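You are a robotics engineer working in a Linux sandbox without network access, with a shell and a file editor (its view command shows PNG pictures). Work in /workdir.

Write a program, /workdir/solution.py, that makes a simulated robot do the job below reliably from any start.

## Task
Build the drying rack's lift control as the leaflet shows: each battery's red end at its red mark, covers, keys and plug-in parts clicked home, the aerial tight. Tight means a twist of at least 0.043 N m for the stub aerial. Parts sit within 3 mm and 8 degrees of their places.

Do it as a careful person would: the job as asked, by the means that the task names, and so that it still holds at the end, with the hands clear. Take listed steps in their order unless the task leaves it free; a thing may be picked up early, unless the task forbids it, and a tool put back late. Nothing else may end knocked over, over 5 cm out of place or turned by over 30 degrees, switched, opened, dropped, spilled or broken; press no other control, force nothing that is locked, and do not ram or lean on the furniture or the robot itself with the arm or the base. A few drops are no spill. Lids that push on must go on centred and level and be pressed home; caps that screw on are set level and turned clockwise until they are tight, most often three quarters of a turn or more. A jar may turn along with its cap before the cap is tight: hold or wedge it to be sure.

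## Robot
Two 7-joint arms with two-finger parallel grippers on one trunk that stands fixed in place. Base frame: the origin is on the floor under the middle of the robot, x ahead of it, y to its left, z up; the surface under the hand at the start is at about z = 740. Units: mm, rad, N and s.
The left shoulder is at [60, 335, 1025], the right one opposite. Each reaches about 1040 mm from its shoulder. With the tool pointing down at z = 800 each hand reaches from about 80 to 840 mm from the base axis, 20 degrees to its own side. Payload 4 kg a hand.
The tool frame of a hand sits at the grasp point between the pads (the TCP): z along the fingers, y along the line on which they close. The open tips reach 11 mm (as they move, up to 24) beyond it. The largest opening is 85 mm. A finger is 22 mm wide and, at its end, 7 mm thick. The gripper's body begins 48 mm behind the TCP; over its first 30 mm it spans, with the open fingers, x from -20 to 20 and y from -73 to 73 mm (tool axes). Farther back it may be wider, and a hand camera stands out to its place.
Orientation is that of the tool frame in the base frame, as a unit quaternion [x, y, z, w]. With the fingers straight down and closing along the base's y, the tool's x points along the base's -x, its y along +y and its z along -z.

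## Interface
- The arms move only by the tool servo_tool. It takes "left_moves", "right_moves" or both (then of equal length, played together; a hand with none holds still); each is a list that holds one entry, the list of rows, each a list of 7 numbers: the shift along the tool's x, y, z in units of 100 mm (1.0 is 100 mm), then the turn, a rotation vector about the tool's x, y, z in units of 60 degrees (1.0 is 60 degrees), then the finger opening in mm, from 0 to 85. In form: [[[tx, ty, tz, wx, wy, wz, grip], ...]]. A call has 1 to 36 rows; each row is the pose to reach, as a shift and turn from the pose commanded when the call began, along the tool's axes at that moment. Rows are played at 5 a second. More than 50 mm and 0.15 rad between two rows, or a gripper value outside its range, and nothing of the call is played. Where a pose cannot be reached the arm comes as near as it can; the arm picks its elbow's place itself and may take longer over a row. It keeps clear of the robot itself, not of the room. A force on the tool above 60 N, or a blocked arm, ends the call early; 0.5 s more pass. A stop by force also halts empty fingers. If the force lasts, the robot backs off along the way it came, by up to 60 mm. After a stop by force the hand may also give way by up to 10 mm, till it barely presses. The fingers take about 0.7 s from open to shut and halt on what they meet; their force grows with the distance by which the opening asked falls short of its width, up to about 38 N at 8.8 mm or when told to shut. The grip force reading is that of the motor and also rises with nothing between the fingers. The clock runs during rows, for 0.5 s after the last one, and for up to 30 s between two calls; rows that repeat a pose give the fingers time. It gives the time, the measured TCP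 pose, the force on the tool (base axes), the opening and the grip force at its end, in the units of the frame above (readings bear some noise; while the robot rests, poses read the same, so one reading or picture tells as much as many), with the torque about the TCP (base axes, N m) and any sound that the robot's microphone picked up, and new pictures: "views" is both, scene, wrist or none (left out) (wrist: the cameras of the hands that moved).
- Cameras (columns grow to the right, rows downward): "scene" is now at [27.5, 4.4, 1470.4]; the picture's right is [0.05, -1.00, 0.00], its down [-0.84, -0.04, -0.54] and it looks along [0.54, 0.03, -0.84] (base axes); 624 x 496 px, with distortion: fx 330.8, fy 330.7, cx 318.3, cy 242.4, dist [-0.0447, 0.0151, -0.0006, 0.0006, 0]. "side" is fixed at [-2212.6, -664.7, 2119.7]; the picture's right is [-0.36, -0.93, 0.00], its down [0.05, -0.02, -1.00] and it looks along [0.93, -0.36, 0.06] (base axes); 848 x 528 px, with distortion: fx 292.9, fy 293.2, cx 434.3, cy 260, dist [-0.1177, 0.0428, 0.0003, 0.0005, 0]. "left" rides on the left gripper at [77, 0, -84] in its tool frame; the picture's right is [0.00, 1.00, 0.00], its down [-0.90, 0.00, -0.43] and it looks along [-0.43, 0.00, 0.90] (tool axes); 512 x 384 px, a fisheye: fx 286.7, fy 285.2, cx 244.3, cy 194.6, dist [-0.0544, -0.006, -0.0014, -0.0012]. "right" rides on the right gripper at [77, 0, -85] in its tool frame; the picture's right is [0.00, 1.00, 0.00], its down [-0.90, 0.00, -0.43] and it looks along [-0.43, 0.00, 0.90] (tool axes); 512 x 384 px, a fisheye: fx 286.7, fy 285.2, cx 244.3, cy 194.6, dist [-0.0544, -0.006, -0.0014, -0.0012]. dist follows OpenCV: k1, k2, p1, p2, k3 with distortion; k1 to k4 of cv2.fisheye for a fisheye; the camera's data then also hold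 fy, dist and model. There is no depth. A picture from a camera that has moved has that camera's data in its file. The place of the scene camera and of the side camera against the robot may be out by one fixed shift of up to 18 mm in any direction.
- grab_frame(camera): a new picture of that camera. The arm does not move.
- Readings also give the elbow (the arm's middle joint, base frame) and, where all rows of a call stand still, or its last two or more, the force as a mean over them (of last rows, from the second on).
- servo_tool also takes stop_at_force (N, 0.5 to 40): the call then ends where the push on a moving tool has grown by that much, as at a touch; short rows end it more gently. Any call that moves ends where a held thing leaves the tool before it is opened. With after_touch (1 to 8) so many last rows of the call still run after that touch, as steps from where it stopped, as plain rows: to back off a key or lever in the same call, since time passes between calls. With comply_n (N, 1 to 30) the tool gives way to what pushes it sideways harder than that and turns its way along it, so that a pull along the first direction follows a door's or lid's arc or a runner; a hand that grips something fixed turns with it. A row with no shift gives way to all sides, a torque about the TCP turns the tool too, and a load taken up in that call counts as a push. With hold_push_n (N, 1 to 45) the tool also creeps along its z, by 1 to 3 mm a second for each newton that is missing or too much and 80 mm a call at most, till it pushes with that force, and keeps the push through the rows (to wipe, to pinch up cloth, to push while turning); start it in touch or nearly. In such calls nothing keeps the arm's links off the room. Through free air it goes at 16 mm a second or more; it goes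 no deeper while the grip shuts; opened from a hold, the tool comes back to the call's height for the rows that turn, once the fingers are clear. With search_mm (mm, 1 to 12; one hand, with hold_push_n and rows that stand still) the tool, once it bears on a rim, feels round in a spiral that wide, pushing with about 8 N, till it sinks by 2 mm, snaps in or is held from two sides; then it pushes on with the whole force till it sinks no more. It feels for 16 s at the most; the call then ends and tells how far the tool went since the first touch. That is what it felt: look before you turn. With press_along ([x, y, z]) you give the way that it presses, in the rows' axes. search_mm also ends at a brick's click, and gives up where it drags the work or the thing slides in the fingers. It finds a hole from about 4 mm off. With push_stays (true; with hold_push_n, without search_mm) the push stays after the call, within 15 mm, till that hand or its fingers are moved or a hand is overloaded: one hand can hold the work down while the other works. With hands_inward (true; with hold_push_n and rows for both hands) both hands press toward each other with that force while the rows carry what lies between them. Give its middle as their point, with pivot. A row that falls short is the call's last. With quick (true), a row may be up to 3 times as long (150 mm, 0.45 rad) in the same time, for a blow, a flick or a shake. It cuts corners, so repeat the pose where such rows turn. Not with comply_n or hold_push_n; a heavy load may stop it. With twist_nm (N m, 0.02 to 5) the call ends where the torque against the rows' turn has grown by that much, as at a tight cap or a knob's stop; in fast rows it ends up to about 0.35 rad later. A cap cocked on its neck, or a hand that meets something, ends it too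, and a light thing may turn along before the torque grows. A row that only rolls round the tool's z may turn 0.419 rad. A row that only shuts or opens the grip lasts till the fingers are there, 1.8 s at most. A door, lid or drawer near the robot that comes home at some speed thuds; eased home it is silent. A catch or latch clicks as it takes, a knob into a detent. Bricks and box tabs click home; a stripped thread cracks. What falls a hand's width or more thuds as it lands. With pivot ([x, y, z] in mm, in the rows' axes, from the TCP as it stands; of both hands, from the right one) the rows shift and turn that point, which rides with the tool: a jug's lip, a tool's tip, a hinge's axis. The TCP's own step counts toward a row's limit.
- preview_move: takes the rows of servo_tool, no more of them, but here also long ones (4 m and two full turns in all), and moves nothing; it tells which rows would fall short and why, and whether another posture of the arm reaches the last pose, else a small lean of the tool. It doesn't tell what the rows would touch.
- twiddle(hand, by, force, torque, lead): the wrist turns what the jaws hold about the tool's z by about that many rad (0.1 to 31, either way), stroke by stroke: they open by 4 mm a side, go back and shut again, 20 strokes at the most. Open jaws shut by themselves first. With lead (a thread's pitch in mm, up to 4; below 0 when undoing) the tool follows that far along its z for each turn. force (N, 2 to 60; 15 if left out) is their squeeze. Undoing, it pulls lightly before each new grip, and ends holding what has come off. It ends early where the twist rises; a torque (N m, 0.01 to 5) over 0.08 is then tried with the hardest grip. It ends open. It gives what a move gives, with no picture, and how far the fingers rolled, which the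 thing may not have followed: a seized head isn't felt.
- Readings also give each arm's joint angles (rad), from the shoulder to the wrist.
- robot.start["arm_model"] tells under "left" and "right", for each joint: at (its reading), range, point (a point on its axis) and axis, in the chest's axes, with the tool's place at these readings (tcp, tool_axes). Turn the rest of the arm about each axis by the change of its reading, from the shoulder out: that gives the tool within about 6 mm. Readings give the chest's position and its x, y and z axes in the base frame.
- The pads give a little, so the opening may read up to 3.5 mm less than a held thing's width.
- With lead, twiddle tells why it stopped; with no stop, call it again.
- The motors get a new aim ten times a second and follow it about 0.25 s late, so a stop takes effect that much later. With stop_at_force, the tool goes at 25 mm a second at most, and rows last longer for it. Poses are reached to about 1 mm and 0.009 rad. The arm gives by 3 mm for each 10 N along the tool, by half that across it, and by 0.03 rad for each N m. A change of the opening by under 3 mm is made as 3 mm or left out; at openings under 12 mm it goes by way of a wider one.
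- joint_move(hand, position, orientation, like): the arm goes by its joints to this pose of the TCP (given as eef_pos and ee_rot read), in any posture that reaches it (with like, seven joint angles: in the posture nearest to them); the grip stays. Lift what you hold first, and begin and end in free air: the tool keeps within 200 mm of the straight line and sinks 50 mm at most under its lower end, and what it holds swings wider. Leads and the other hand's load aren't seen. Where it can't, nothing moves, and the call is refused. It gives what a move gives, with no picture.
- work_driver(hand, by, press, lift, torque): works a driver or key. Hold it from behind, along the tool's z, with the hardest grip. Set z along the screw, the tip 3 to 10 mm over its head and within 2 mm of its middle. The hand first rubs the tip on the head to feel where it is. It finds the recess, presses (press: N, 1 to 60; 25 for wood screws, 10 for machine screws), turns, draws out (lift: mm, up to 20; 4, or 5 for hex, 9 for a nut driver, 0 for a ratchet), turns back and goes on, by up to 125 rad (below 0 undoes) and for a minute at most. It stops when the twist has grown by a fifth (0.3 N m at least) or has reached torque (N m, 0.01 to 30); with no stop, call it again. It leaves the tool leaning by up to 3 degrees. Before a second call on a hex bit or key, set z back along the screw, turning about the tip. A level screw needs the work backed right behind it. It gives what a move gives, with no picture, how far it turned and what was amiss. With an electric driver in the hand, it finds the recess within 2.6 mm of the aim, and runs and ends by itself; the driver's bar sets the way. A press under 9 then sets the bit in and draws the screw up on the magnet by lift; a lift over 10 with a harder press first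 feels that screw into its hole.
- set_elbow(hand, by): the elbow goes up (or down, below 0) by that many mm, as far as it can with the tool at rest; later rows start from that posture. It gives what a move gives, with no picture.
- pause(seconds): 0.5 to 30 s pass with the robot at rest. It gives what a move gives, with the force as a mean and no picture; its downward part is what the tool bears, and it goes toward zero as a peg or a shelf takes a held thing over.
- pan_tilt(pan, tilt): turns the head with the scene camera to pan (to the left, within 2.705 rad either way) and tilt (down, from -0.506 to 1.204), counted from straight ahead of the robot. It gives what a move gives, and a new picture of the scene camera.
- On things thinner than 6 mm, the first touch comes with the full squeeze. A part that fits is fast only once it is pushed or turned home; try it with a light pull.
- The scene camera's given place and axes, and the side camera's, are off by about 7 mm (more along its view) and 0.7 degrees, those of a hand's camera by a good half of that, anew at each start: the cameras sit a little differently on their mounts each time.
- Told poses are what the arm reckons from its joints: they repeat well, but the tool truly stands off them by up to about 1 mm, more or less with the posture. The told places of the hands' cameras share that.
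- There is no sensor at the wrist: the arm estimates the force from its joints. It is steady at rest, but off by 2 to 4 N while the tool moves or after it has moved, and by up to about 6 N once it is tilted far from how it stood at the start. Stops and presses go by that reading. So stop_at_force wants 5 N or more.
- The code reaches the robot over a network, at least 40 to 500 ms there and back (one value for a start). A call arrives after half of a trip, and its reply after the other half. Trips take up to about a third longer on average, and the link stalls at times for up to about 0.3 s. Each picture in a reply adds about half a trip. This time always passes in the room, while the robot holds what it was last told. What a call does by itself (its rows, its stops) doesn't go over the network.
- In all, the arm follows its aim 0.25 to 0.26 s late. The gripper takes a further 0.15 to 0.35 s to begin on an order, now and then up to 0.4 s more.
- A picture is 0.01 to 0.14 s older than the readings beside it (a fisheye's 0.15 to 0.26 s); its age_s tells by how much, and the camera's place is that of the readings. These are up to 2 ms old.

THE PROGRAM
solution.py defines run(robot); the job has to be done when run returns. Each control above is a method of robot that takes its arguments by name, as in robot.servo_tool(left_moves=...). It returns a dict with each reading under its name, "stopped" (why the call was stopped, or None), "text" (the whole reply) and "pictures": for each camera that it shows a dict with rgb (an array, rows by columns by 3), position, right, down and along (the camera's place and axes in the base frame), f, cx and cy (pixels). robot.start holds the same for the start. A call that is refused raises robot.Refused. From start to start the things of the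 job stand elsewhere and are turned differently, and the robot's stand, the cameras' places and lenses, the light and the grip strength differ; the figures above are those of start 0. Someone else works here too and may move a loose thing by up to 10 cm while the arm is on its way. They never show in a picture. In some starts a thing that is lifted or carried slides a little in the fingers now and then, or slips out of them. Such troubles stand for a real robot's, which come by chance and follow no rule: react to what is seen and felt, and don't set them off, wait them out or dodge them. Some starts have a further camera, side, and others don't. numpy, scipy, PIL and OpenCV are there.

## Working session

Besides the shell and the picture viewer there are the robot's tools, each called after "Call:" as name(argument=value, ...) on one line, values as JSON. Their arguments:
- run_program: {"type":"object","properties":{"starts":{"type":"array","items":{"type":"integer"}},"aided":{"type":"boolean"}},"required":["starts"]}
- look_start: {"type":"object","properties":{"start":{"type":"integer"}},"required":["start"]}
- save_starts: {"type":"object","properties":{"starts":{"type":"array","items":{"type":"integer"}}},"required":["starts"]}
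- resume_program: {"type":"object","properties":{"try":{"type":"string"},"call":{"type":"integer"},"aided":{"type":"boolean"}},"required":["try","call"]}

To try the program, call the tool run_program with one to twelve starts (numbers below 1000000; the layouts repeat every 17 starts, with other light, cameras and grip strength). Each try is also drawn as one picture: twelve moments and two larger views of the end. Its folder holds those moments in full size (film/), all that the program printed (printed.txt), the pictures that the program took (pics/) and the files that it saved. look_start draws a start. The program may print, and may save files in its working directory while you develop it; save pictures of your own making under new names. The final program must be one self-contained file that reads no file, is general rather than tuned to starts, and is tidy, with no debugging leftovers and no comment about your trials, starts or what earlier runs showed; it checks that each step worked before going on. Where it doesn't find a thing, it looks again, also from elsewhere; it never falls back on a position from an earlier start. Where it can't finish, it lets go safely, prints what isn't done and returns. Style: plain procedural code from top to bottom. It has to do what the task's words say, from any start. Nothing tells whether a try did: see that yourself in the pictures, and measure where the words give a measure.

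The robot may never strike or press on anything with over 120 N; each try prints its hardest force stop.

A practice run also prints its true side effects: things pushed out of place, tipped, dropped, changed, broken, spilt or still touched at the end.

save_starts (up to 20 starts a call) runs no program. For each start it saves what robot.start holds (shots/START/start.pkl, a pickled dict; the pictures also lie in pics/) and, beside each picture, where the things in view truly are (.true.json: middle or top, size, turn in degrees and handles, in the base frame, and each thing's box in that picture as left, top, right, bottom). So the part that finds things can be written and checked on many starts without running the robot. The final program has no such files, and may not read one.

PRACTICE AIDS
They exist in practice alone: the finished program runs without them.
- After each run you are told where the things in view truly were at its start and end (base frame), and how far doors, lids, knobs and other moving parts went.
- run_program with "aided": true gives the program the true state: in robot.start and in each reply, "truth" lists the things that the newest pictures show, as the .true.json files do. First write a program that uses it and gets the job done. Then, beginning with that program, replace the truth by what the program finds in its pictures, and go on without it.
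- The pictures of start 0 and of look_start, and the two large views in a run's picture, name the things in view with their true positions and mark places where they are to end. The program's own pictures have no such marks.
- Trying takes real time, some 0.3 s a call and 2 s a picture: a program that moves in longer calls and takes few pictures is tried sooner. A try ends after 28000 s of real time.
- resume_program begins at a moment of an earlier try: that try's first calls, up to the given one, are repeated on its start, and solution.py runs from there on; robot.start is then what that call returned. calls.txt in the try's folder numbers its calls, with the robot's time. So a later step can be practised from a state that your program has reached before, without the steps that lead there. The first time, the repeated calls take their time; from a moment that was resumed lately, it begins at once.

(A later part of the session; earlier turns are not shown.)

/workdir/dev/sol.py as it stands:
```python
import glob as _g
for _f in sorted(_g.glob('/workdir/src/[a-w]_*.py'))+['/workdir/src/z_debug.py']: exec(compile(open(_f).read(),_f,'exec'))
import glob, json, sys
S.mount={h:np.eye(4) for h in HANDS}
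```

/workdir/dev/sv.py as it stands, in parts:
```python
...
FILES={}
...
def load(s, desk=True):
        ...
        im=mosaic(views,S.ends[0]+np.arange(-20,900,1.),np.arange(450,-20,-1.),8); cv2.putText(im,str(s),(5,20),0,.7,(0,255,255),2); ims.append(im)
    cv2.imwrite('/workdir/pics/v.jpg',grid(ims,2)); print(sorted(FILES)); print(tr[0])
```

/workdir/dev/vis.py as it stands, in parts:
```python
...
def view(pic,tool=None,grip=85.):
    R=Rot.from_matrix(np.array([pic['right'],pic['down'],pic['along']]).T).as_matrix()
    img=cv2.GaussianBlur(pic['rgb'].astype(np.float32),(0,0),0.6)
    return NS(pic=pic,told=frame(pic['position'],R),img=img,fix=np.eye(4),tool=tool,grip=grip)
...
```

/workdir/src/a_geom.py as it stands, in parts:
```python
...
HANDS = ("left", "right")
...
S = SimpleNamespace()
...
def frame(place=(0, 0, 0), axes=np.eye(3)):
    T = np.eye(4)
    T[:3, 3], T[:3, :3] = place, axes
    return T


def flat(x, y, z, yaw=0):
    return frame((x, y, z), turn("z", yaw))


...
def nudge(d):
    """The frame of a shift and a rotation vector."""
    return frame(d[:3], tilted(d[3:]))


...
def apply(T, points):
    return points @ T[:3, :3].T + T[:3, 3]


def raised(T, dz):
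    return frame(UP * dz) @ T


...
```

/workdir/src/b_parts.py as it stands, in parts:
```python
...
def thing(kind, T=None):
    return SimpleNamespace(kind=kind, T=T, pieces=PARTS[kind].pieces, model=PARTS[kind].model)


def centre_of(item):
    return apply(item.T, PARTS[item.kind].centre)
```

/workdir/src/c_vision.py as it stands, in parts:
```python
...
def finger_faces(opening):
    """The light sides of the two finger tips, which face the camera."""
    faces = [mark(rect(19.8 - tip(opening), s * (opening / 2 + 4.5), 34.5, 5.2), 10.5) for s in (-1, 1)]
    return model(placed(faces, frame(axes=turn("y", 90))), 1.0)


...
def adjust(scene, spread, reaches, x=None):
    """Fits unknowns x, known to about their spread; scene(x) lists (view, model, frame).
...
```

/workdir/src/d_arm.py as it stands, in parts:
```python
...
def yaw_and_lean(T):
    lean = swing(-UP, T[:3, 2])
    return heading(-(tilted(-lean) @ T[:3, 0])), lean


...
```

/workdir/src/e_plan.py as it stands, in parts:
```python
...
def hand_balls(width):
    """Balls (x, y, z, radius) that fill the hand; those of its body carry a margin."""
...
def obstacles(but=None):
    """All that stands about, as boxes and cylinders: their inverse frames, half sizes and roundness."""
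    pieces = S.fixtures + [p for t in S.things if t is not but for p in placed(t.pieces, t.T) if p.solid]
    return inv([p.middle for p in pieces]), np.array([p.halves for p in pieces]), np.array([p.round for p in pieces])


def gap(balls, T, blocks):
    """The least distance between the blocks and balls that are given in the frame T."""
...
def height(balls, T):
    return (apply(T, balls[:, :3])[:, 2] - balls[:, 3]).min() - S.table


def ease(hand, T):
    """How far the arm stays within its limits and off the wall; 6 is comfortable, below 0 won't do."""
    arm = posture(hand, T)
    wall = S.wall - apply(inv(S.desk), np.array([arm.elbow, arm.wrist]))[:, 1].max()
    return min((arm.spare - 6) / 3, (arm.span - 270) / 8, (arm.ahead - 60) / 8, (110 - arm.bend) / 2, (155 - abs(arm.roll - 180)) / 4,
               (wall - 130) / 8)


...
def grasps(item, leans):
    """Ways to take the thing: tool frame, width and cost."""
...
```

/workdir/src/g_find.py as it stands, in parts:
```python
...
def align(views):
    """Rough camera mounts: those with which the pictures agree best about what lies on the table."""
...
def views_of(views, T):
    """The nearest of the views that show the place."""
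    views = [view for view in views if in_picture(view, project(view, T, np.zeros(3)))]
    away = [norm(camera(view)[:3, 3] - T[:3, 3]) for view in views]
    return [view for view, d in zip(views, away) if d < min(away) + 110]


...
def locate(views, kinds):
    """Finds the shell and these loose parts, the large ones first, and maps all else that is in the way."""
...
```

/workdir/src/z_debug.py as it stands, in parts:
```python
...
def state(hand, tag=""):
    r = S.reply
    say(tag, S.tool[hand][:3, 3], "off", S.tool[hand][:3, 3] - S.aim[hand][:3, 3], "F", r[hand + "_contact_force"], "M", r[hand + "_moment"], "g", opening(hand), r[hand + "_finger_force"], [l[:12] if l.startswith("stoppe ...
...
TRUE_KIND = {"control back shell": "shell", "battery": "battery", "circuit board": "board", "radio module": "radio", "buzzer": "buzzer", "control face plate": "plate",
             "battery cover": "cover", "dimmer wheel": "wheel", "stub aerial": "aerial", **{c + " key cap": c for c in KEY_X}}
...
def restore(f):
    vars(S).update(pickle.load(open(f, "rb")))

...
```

```bash
cd /workdir; grep -v '^  #' runs/026_start0/log.txt | grep -v '  locate' | cut -c1-200 | head -40; grep -n 'locate battery' runs/026_start0/log.txt | head -8 | cut -c1-200; ls runs/026_start0/*.jpg | head -20
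```

```text
STEP battery 36
  inspect battery 0.00 shift [0.4  0.61 5.51] turn [ -0.02 -15.03  -3.97] z 12.5 ERR [37.7 33.4  4.2] tilt 26
TROUBLE the battery is not where it was
  inspect battery 0.54 shift [0.35 0.21 1.61] turn [8.37 7.19 0.85] z 8.6 ERR [-0.4  0.2  0.3] tilt 26
battery left True 5.3 [462.2  117.81 769.36] lean 1 call 78
  relocate battery 0.51 shift [ 0.06  0.39 -0.  ] turn [-0.    0.    0.13] z 8.6 ERR [-0.4  0.6  0.3] tilt 26
  hold battery 0.59 shift [-0.08  0.23  0.23] turn [0.01 1.02 0.66] z 44.2 ERR [-0.1  0.  -0.1] tilt 24
  relocate shell 0.58 shift [-0.58  0.58  0.01] turn [ 0.    0.   -0.09] z 0.1 ERR [-0.4  1.3 -0.6] tilt 0
  engage battery [0. 0.] [ 1.   -0.06  4.33] 0
  press battery [ 0.2  -0.56  1.43] 0
  relocate shell 0.60 shift [-0.58  1.5  -0.02] turn [ 0.   -0.    0.51] z 0.1 ERR [-1.   0.8 -0.6] tilt 0
  relocate battery 0.04 shift [ 1.33 -0.01 -0.  ] turn [-0.   -0.   -0.12] z 15.1 ERR [-0.3  1.2 -1.1] tilt 24
TROUBLE the battery is not where it was
  inspect battery 0.45 shift [ 0.39 -0.66 -0.01] turn [0.   0.   0.03] z 7.0 ERR [-0.  -0.7 -1.3] tilt 135
battery left True 3.5 [370.95 179.26 767.67] lean 0 call 131
  relocate battery 0.48 shift [-0.43  1.89 -0.  ] turn [-0.   -0.   -0.95] z 7.0 ERR [-0.5  1.2 -1.3] tilt 135
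  hold battery 0.52 shift [-0.14 -0.36 -0.07] turn [ 0.    0.25 -0.45] z 44.0 ERR [-0.2  0.7 -1.2] tilt 134
  relocate shell 0.55 shift [-0.52  0.83 -0.01] turn [ 0.    0.   -0.12] z 0.1 ERR [-1.   1.  -0.6] tilt 0
  engage battery [0. 0.] [ 0.08 -0.07 14.  ] 0
  engage battery [-0.25  0.25] [-0.12 -0.07 13.9 ] 0
  engage battery [0.25 0.75] [ 0.38 -0.37 13.8 ] 0
  engage battery [-0.25  0.75] [-0.42 -0.67 13.8 ] 0
  engage battery [0.   0.75] [-0.32 -0.97 13.7 ] 0
  engage battery [0.   0.75] [ 0.08 -1.27 13.7 ] 0
  engage battery [0.   0.75] [ 0.08 -1.27 13.8 ] 0
  engage battery [0.   0.75] [ 1.18  0.03 13.8 ] 0
  engage battery [-0.25  0.75] [ 1.08 -0.07 13.7 ] 0
  engage battery [-0.25  0.75] [ 1.38 -0.37 13.8 ] 0
  engage battery [-0.25  0.75] [ 1.48 -0.67 13.9 ] 0
  engage battery [-0.25  0.75] [ 1.48 -0.77 13.8 ] 0
  engage battery [-0.25  0.75] [ 1.08 -0.77 13.7 ] 0
  engage battery [-0.25  0.75] [ 1.68 -1.27 13.5 ] 0
  engage battery [-0.25  0.75] [ 0.58  0.53 13.6 ] 0
  engage battery [-0.75  0.75] [-0.52  0.33 13.6 ] 0
TROUBLE the battery does not go in
  hold battery 0.66 shift [-0.4   0.31 -0.1 ] turn [0.01 0.26 0.64] z 36.7 ERR [-0.7  1.5 -1.5] tilt 134
  inspect battery 0.42 shift [ 0.25 -0.58 -0.01] turn [ 0.    0.   -0.36] z 7.0 ERR [ 0.2 -0.8 -1.3] tilt 135
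battery left True 3.5 [371.25 179.19 767.67] lean 0 call 230
  relocate battery 0.47 shift [-0.02  1.7  -0.  ] turn [ 0.   -0.   -0.69] z 7.0 ERR [ 0.2  0.9 -1.3] tilt 135
  hold battery 0.59 shift [-0.78 -0.18 -0.23] turn [ 0.01 -0.25 -0.31] z 44.4 ERR [-0.3  1.8 -0.9] tilt 135
44:  locate battery 0.63 [500.27 150.81 745.71 -37.35  84.27  37.35]
45:  locate battery 0.61 [370.69 179.97 745.7  -84.74  57.79  84.74]
98:  locate battery 0.59 [462.22 118.01 745.73 -37.39  84.25  37.39]
99:  locate battery 0.57 [370.55 180.08 745.71 -84.68  57.84  84.68]
118:  relocate battery 0.51 shift [ 0.06  0.39 -0.  ] turn [-0.    0.    0.13] z 8.6 ERR [-0.4  0.6  0.3] tilt 26
137:  relocate battery 0.04 shift [ 1.33 -0.01 -0.  ] turn [-0.   -0.   -0.12] z 15.1 ERR [-0.3  1.2 -1.1] tilt 24
174:  locate battery 0.56 [370.56 179.91 745.71 -84.52  57.97  84.52]
175:  locate battery 0.07 [ 643.12 -103.54  749.62  -84.41   79.66   57.56]
runs/026_start0/041_inspect_battery.jpg
runs/026_start0/078_inspect_battery.jpg
runs/026_start0/081_relocate_battery.jpg
runs/026_start0/088_hold_battery.jpg
runs/026_start0/088_relocate_shell.jpg
runs/026_start0/094_relocate_battery.jpg
runs/026_start0/094_relocate_shell.jpg
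runs/026_start0/131_inspect_battery.jpg
runs/026_start0/135_relocate_battery.jpg
runs/026_start0/141_hold_battery.jpg
runs/026_start0/141_relocate_shell.jpg
runs/026_start0/192_hold_battery.jpg
runs/026_start0/230_inspect_battery.jpg
runs/026_start0/234_relocate_battery.jpg
runs/026_start0/240_hold_battery.jpg
runs/026_start0/240_relocate_shell.jpg
runs/026_start0/291_hold_battery.jpg
runs/026_start0/328_inspect_battery.jpg
runs/026_start0/332_relocate_battery.jpg
runs/026_start0/338_hold_battery.jpg
```

```bash
cd /workdir; cat > dev/cat.py <<'EOF'
import sys,cv2,numpy as np
# usage: cat.py width files...  -> pics/v.jpg
W=int(sys.argv[1]); rows=[[]]; w=0
for f in sys.argv[2:]:
    im=cv2.imread(f); cv2.putText(im,f.split('/')[-1][:-4],(4,14),0,.45,(0,255,255),1)
    if w+im.shape[1]>W and rows[-1]: rows.append([]); w=0
    rows[-1].append(im); w+=im.shape[1]
out=[]
for r in rows:
    h=max(i.shape[0] for i in r); x=np.hstack([np.pad(i,((0,h-i.shape[0]),(0,0),(0,0))) for i in r]); out.append(np.pad(x,((0,0),(0,max(0,W-x.shape[1])),(0,0)))[:,:W])
cv2.imwrite('/workdir/pics/v.jpg',np.vstack(out))
EOF
python3 dev/cat.py 1200 runs/026_start0/0{78,81,88,94}_*.jpg; sed -n 126,140p runs/026_start0/log.txt | cut -c1-170
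```

```text
  hold battery 0.59 shift [-0.08  0.23  0.23] turn [0.01 1.02 0.66] z 44.2 ERR [-0.1  0.  -0.1] tilt 24
  relocate shell 0.58 shift [-0.58  0.58  0.01] turn [ 0.    0.   -0.09] z 0.1 ERR [-0.4  1.3 -0.6] tilt 0
  #89 servo l 4  [533.4, 100.3, 785.7] F [0.2, 1.3, 0.0] g 13.9 el [320, 162, 1310] q [ 0.6  0.8  0.3  1.5 -0.3  0.8  0.7]
  #90 servo l 13 {'stop_at_force': 8} [534.2, 100.1, 780.6] F [-0.5, 1.4, -1.1] g 13.9 el [322, 162, 1308] q [ 0.6  0.8  0.2  1.5 -0.3  0.8  0.7] stopped in row 9 (left h
  engage battery [0. 0.] [ 1.   -0.06  4.33] 0
  #91 servo l 16 {'stop_at_force': 20} [533.4, 99.6, 777.7] F [0.8, 0.4, 1.4] g 13.9 el [324, 161, 1305] q [ 0.6  0.8  0.2  1.5 -0.3  0.8  0.7] stopped in row 8 (left han
  press battery [ 0.2  -0.56  1.43] 0
  #92 servo l 4  [533.2, 100.0, 777.6] F [0.6, 1.5, 0.9] g 18.7 el [324, 161, 1306] q [ 0.6  0.8  0.2  1.5 -0.3  0.8  0.6]
  #93 servo l 6  [533.3, 100.4, 817.8] F [0.6, 0.9, -1.1] g 18.7 el [307, 170, 1325] q [ 0.6  0.8  0.3  1.5 -0.2  0.9  0.6]
  #94 grab_frame {'camera': 'left'}
  relocate shell 0.60 shift [-0.58  1.5  -0.02] turn [ 0.   -0.    0.51] z 0.1 ERR [-1.   0.8 -0.6] tilt 0
  relocate battery 0.04 shift [ 1.33 -0.01 -0.  ] turn [-0.   -0.   -0.12] z 15.1 ERR [-0.3  1.2 -1.1] tilt 24
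TROUBLE the battery is not where it was
  #95 servo l 4  [533.0, 99.6, 868.6] F [-0.4, 1.2, -0.7] g 18.7 el [288, 181, 1346] q [ 0.6  0.7  0.3  1.5 -0.2  1.   0.6]
  #96 servo l 18  [394.0, 201.4, 910.5] F [1.5, 2.1, 0.3] g 85.2 el [117, 203, 1422] q [ 1.2  0.3  0.8  2.1 -0.1  0.7 -0.9]
```

View /workdir/pics/v.jpg

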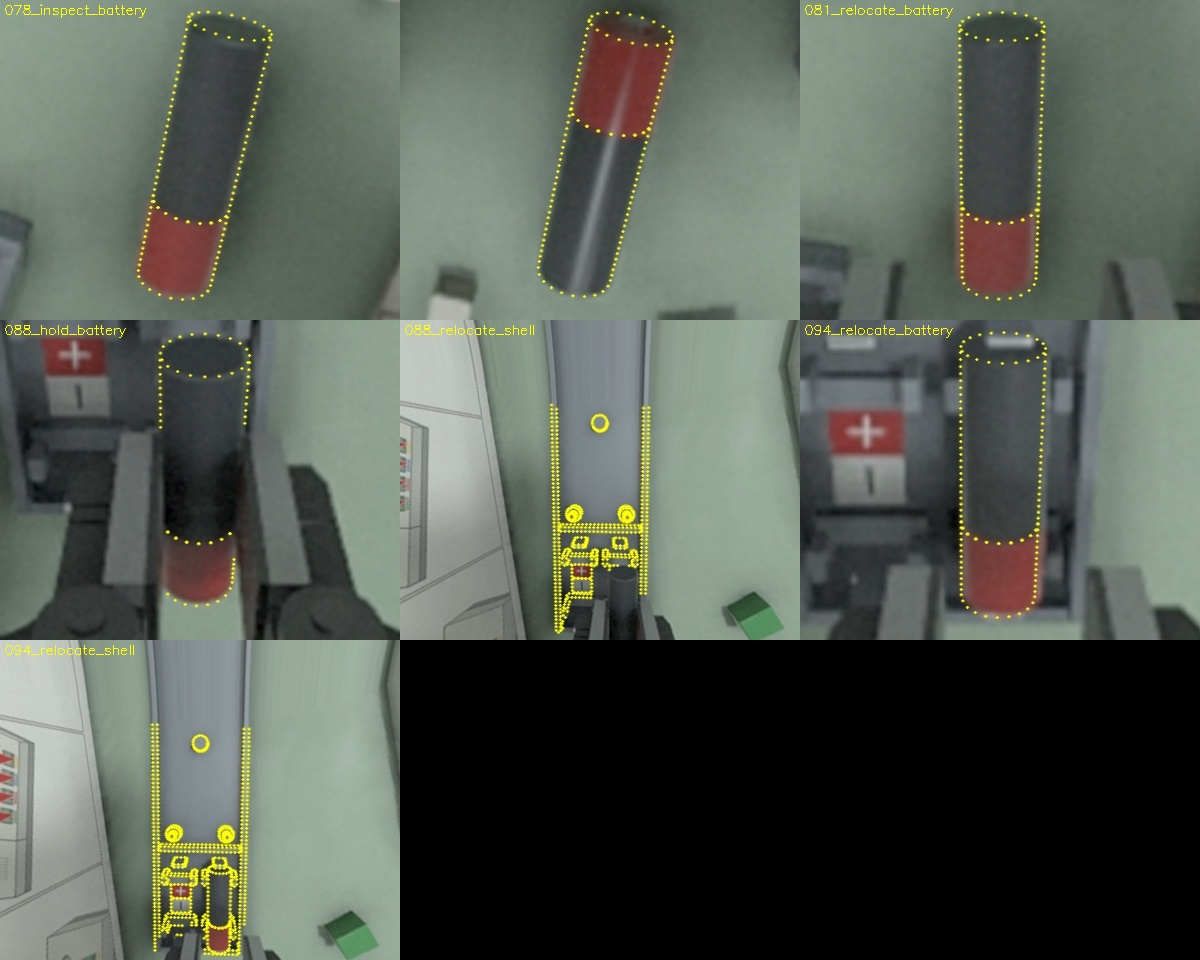

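```bash
cd /workdir/dev; export OMP_NUM_THREADS=1 OPENBLAS_NUM_THREADS=1; cat > t19.py <<'EOF'
from t9 import true_things
from sv import *
import sol
sol.log=lambda *a:0
def cal(views, things, fing, free):
    before, table = dict(S.mount), S.table
    pairs = [(view, k) for k, item in enumerate(things) for view in views_of(views, item.T)]
    fingers = [(SimpleNamespace(**{**vars(view), "screens": []}), finger_faces(view.opening), view.tool) for view in views] if fing else []
    def scene(x, more):
        S.mount = {hand: before[hand] @ nudge(d) for hand, d in zip(HANDS, x[:12].reshape(2, 6))}
        S.table = table + x[12] * bool(more)*free
        frames = [flat(*item.T[:3, 3] + [dx, dy, S.table - table], yaw) @ frame(axes=item.T[:3, :3])
                  for item, (dx, dy, yaw) in zip(things, x[13:].reshape(-1, 3))]
        return [(view, things[k].model, frames[k]) for view, k in pairs] + more
    spread = [6, 6, 6, 1, 1, 1] * 2 + [2] + [4, 4, 4] * len(things)
    x, _ = adjust(lambda x: scene(x, []), spread, (6, 5, 4, 3, 2))
    x, _ = adjust(lambda x: scene(x, fingers), spread, (5, 4, 3, 2), x)
    scene(x, fingers); out=dict(S.mount),S.table; S.mount,S.table=before,table; return out
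def at_tcp(v,M):
    # where a point at the finger tips truly is if the camera (uncalibrated) reckons it there
    c=inv(v.told)@v.tool; return apply(inv(c)@M@c,np.array([0,0,24.]))-[0,0,24]
for s in map(int,sys.argv[1:]):
    first,views,tr=load(s); S.load=None; align(views); S.shell=thing('shell'); S.leaflets=S.fixtures; locate(views,('plate','cover'))
    o=[]
    for fing,free in ((1,1),(1,0),(0,0)):
        M,z=cal(views,S.things,fing,free); o.append('%.1f '%z+' '.join(str(np.round(at_tcp([v for v in views if v.hand==h][0],M[h]),1)) for h in HANDS))
    if s==0:
        M={"left": nudge(np.r_[-3.458, -4.223, 5.476, -1.043, 0.249, -0.470]), "right": nudge(np.r_[1.333, -4.160, -2.814, 0.031, -0.304, 0.665])}; o.append('ref '+' '.join(str(np.round(at_tcp([v for v in views if v.hand==h][0],M[h]),1)) for h in HANDS))
        M=pickle.load(open('../runs/026_start0/state.pkl','rb'))['mount']; o.append('run '+' '.join(str(np.round(at_tcp([v for v in views if v.hand==h][0],M[h]),1)) for h in HANDS))
    print(s,' | '.join(o),flush=True)
EOF
(python3 t19.py 0 18 19 3 21 > /tmp/a.txt 2>&1 &  python3 t19.py 26 27 28 12 30 > /tmp/b.txt 2>&1; wait); cat /tmp/a.txt /tmp/b.txt; python3 -c "
import pickle;print(pickle.load(open('../runs/026_start0/state.pkl','rb'))['table'])"
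```

```text
Traceback (most recent call last):
  File "/workdir/dev/t19.py", line 23, in <module>
    first,views,tr=load(s); S.load=None; align(views); S.shell=thing('shell'); S.leaflets=S.fixtures; locate(views,('plate','cover'))
                   ~~~~^^^
  File "/workdir/dev/sv.py", line 6, in load
    S.reply=d['reply']; take(S.reply); S.aim=dict(S.tool); S.mount={h:np.eye(4) for h in HANDS}; S.table=740.; S.things=[]; S.hand=None; S.held=None; S.taken=[]; S.tint={}
                        ~~~~^^^^^^^^^
  File "/workdir/src/d_arm.py", line 12, in take
    S.clicks += any(line.startswith("heard") and "snap" in line for line in reply["text"].split("\n"))
    ^^^^^^^^
AttributeError: 'types.SimpleNamespace' object has no attribute 'clicks'
Traceback (most recent call last):
  File "/workdir/dev/t19.py", line 23, in <module>
    first,views,tr=load(s); S.load=None; align(views); S.shell=thing('shell'); S.leaflets=S.fixtures; locate(views,('plate','cover'))
                   ~~~~^^^
  File "/workdir/dev/sv.py", line 6, in load
    S.reply=d['reply']; take(S.reply); S.aim=dict(S.tool); S.mount={h:np.eye(4) for h in HANDS}; S.table=740.; S.things=[]; S.hand=None; S.held=None; S.taken=[]; S.tint={}
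                        ~~~~^^^^^^^^^
  File "/workdir/src/d_arm.py", line 12, in take
    S.clicks += any(line.startswith("heard") and "snap" in line for line in reply["text"].split("\n"))
    ^^^^^^^^
AttributeError: 'types.SimpleNamespace' object has no attribute 'clicks'
738.7280310964777
```

```bash
cd /workdir/dev; export OMP_NUM_THREADS=1 OPENBLAS_NUM_THREADS=1; cat >> sol.py <<'EOF'
S.clicks=0; S.load=None; S.leaflets=[]
class _R: n=0; truth=None
S.robot=_R
EOF
(python3 t19.py 0 18 19 3 21 > /tmp/a.txt 2>&1 &  python3 t19.py 26 27 28 12 30 > /tmp/b.txt 2>&1; wait); cat /tmp/a.txt /tmp/b.txt
```

```text
0 739.3 [-1.4 -3.   4.7] [ 4.6  0.1 -0.2] | 740.0 [-1.3 -3.   4.2] [ 4.7  0.1 -0.5] | 740.0 [-1.9 -2.2  3.9] [ 4.9  0.8 -0.5] | ref [-0.5 -2.7  5.3] [ 5.   0.4 -0.7] | run [-1.4 -3.1  5. ] [ 4.9  0.1 -0.5]
18 740.0 [ 0.8 -0.8 -0.7] [4.  0.8 3.2] | 740.0 [ 0.8 -0.8 -0.7] [4.  0.8 3.2] | 740.0 [-0.  -0.1 -0.7] [4.6 1.1 3.3]
19 739.7 [-3.6 -0.8  0.6] [ 0.3 -0.5  3.9] | 740.0 [-3.5 -0.8  0.3] [ 0.3 -0.5  3.7] | 740.0 [-3.1  0.3  0.1] [0.2 0.4 3.6]
3 739.6 [-2.3  2.1 -0.2] [-1.6  0.5  6.1] | 740.0 [-2.3  2.1 -0.4] [-1.6  0.5  6. ] | 740.0 [-1.4  2.1 -0.6] [-1.9  0.6  5.7]
21 740.0 [-4.1  2.6  1.5] [ 1.1  1.5 -1.1] | 740.0 [-4.1  2.6  1.5] [ 1.1  1.5 -1. ] | 740.0 [-4.1  2.1  1.2] [ 0.9  1.8 -0.7]
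26 739.6 [ 4.3 -1.6  0.2] [-2.   1.9  4.9] | 740.0 [ 4.3 -1.5  0. ] [-2.   1.9  4.8] | 740.0 [ 4.5 -1.3  0.1] [-2.   2.6  4.8]
27 739.7 [ 4.  -4.4 -0.9] [-0.8  4.5 -2.6] | 740.0 [ 4.  -4.4 -1. ] [-0.8  4.5 -2.7] | 740.0 [ 4.  -4.1 -1.1] [-0.9  4.9 -2.8]
28 739.5 [-2.5 -1.3  4.2] [-0.1  0.3  2.2] | 740.0 [-2.5 -1.3  3.8] [-0.1  0.3  2. ] | 740.0 [-2.3 -1.3  3.7] [0.4 0.9 1.9]
12 739.7 [ 3.3  4.2 -6.2] [-4.1  4.1  0.7] | 740.0 [ 3.3  4.2 -6.3] [-4.1  4.1  0.6] | 740.0 [ 3.3  3.8 -6.4] [-5.   4.7  0.8]
30 740.1 [ 7.   4.9 -6.7] [-0.3 -1.1 -5.5] | 740.0 [ 7.   4.9 -6.7] [-0.3 -1.1 -5.5] | 740.0 [ 7.4  5.2 -6.6] [-0.6 -0.4 -5.3]
```

```bash
cd /workdir; python3 - <<'EOF'
import cv2,numpy as np
ims=[cv2.imread('pics/m%d.jpg'%s)[40:460,0:620] for s in (3,24,28,30,32)]
for im,s in zip(ims,(3,24,28,30,32)): cv2.putText(im,str(s),(5,20),0,.7,(0,255,255),2)
ims.append(ims[0]*0)
cv2.imwrite('pics/v.jpg',np.vstack([np.hstack(ims[i:i+2]) for i in (0,2,4)]))
EOF
```

```text
(no output)
```

View /workdir/pics/v.jpg

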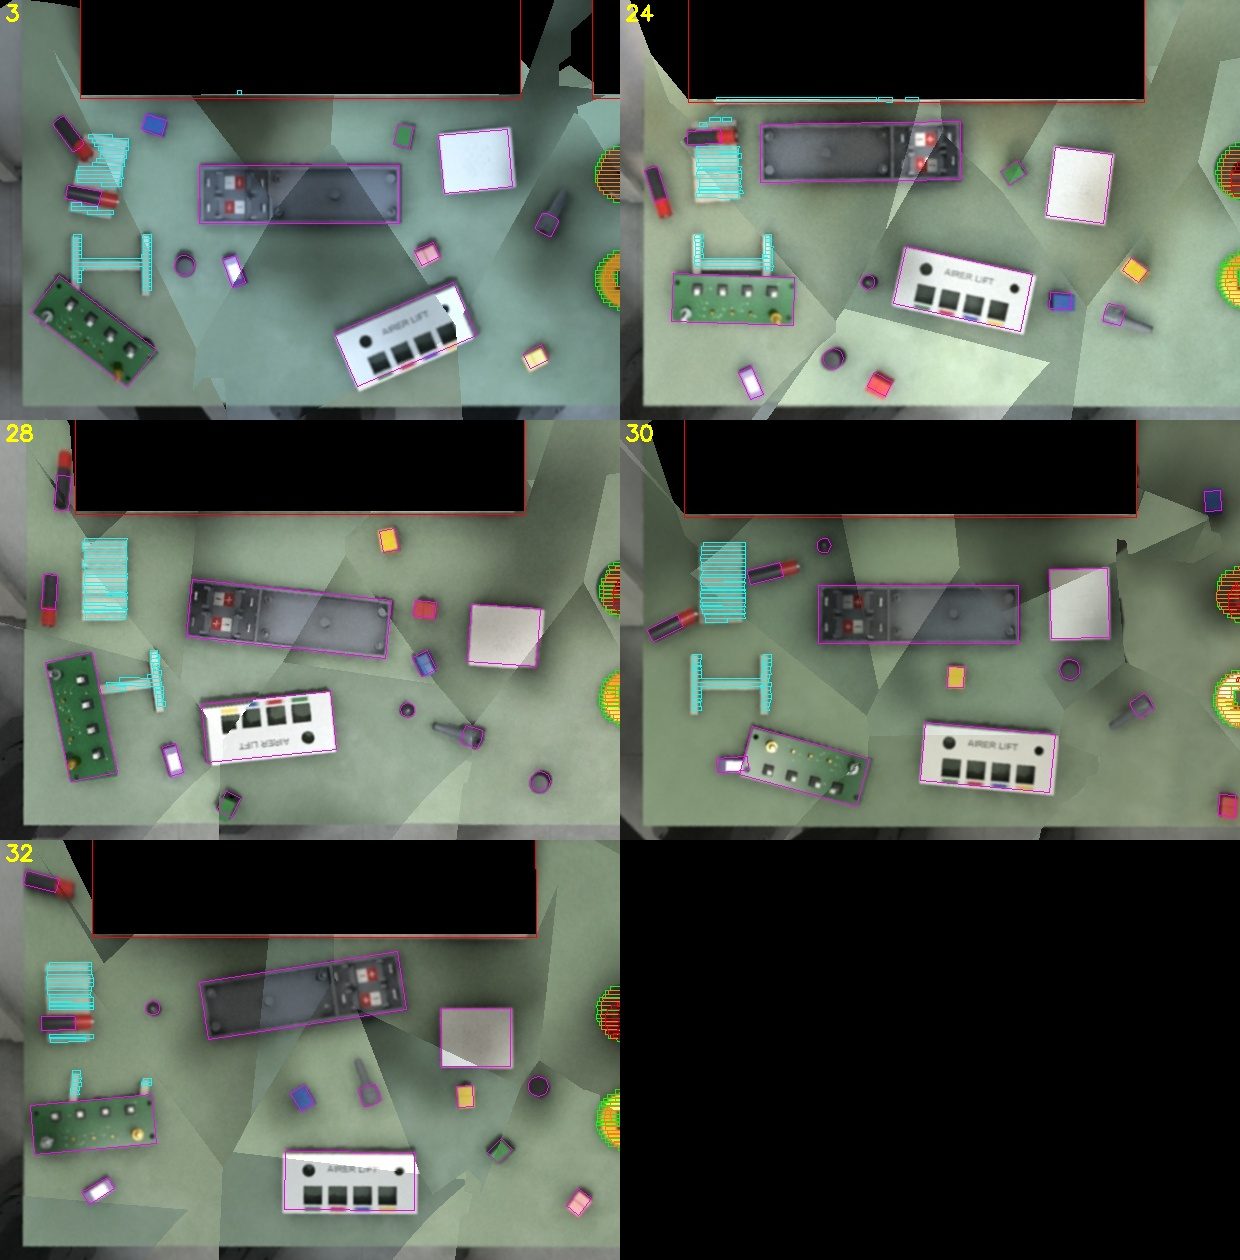

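```bash
cd /workdir/dev; export OMP_NUM_THREADS=1 OPENBLAS_NUM_THREADS=1; cat > t20.py <<'EOF'
from sv import *
for s,kind,k in ((3,'board',0),(24,'board',0),(28,'board',0),(28,'battery',0),(32,'battery',1),(30,'blue',0),(21,'battery',0),(19,'red',0),(18,'red',0)):
    d=pickle.load(open(FILES[s],'rb')); tr={t['name']+str(round(t['centre'][0]/9)):t for L in d['truths'] for t in L}
    restore('st%d.pkl'%s); item=[t for t in S.things if t.kind==kind][k]; D=inv(S.desk)
    print('==',s,kind,apply(D,centre_of(item)),'axes z',D[:3,:3]@item.T[:3,2],'foot',S.foot,'ends',S.ends,'leaf',[np.round(np.sort(apply(D,p.V)[:,0])[[0,-1]]) for p in S.leaflets[1:]])
    print('   true',[(n[:9],np.round(apply(D,np.array(t['centre'])),0).tolist(),t['size'],t['tilt']) for n,t in tr.items() if 'leaflet' in n and kind!='board' or TRUE_KIND.get(t['name'])==kind or kind=='board' and 'board rest' in n])
    B=obstacles(item); L=[]
    for G,w,c in grasps(item,(0,-18,18,-35,35,-48,48)):
        L.append((gap(hand_balls(w+6),G,B),height(hand_balls(w),G),max(min(ease(h,G),ease(h,raised(G,45))) for h in HANDS),norm(yaw_and_lean(G)[1]),c))
    L=np.array(L); print(L[np.argsort(-np.minimum(np.minimum(L[:,0],L[:,1]*3+1),L[:,2]))[:3]])
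EOF
python3 t20.py
```

```text
== 3 board [-226.68   78.63    8.16] axes z [-0.16 -0.2   0.97] foot 316.0 ends [-300.  800.] leaf [array([-240.,  200.]), array([272., 756.])]
   true [('circuit b', [-228.0, 76.0, 18.0], [122.0, 49.0, 26.0], 14), ('board res', [-210.0, 145.0, 4.0], [78.0, 60.0, 8.0], 0)]
[[32.77 -0.62 28.1  22.98 11.62]
 [32.77 -0.62  3.23 22.98 11.62]
 [33.16 -0.62 17.43 37.49 14.46]]
== 24 board [192.2  110.76   8.  ] axes z [-0.   -0.26  0.97] foot 311.126983722081 ends [  98.99 1202.08] leaf [array([147., 603.]), array([ 719., 1155.])]
   true [('circuit b', [192.0, 107.0, 19.0], [122.0, 49.0, 26.0], 15), ('board res', [190.0, 146.0, 4.0], [78.0, 60.0, 8.0], 0)]
[[ 8.49 -0.8  29.16 22.94 11.62]
 [ 8.49 -0.8   2.13 22.94 11.62]
 [ 8.33 -0.8  23.31 37.3  14.46]]
== 28 board [208.88 112.66   8.59] axes z [-0.27 -0.05  0.96] foot 319.61226509631945 ends [ 147.08 1255.82] leaf [array([203., 651.]), array([ 767., 1215.])]
   true [('circuit b', [206.0, 111.0, 19.0], [122.0, 49.0, 26.0], 16), ('board res', [248.0, 144.0, 4.0], [78.0, 60.0, 8.0], 0)]
[[31.57 -0.87  9.92 23.88 11.62]
 [31.57 -0.87 13.08 23.88 11.62]
 [35.51 -0.87 21.14 37.96 14.46]]
== 28 battery [190.48 344.67  13.74] axes z [ 0.09  0.99 -0.08] foot 319.61226509631945 ends [ 147.08 1255.82] leaf [array([203., 651.]), array([ 767., 1215.])]
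   true [('battery43', [176.0, 228.0, 7.0], [50.0, 14.0, 14.0], 0), ('battery54', [189.0, 350.0, 7.0], [50.0, 14.0, 14.0], 0), ('control l', [430.0, 382.0, 147.0], [420.0, 126.0, 293.0], 0)]
[[-10.5   11.98  -0.1   43.15   9.95]
 [-10.5   11.98  24.01  43.15   9.95]
 [-10.71  12.03  12.93  30.15   7.78]]
== 32 battery [178.87 366.06   6.94] axes z [ 0.97 -0.25  0.  ] foot 316.78383797157323 ends [ 149.91 1244.51] leaf [array([222., 666.]), array([ 770., 1242.])]
   true [('battery53', [197.0, 228.0, 11.0], [50.0, 14.0, 14.0], 0), ('battery62', [179.0, 366.0, 7.0], [50.0, 14.0, 14.0], 0), ('control l', [446.0, 378.0, 147.0], [420.0, 126.0, 293.0], 0)]
[[-18.18   4.5  -10.69  18.     4.95]
 [-20.73   4.5  -10.69  18.     4.95]
 [-21.64   4.5   -7.41   0.     1.95]]
== 30 blue [625.08 328.97   7.9 ] axes z [-0.06  1.    0.  ] foot 316.78383797157335 ends [  51.93 1154.  ] leaf [array([ 96., 548.]), array([ 672., 1112.])]
   true [('blue key ', [624.0, 329.0, 8.0], [16.0, 16.0, 21.0], 90), ('control l', [330.0, 380.0, 147.0], [420.0, 126.0, 293.0], 0)]
[[  4.84   2.5  -10.55  18.     4.89]
 [ -5.47   2.5  -10.55  18.     4.89]
 [-10.82  11.5    6.68  35.     8.85]]
== 21 battery [251.57 325.31  11.11] axes z [0.99 0.12 0.02] foot 316.78383797157335 ends [ 149.91 1252.99] leaf [array([298., 746.]), array([ 770., 1210.])]
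   true [('battery58', [258.0, 281.0, 11.0], [50.0, 14.0, 14.0], 0), ('battery61', [252.0, 325.0, 11.0], [50.0, 14.0, 14.0], 0), ('control l', [514.0, 377.0, 147.0], [420.0, 126.0, 293.0], 0)]
[[ 1.17  8.52  0.57 36.3   7.78]
 [ 1.19  8.52 -0.7  19.3   4.95]
 [ 1.19  8.52 -0.7  19.3   4.95]]
== 19 red [648.91 387.     7.89] axes z [0.39 0.92 0.  ] foot 316.78383797157335 ends [ 101.82 1207.74] leaf [array([122., 558.]), array([ 722., 1162.])]
   true [('red key c', [648.0, 387.0, 8.0], [16.0, 16.0, 21.0], 90), ('control l', [344.0, 380.0, 147.0], [420.0, 126.0, 293.0], 0)]
[[-0.23 11.49 12.06 35.    8.85]
 [-0.42  2.49 12.06 35.    7.73]
 [-1.36 11.49 -0.13 48.   11.02]]
== 18 red [523.75 256.79   7.9 ] axes z [0.84 0.55 0.  ] foot 313.95541084682714 ends [  50.91 1154.  ] leaf [array([ 99., 543.]), array([ 667., 1107.])]
   true [('red key c', [524.0, 257.0, 8.0], [16.0, 16.0, 21.0], 90), ('control l', [330.0, 378.0, 147.0], [420.0, 126.0, 293.0], 0)]
[[22.3  11.5  18.98 35.    8.85]
 [19.07 11.5  18.05 35.    9.35]
 [22.19 11.5  16.69 18.    6.52]]
```

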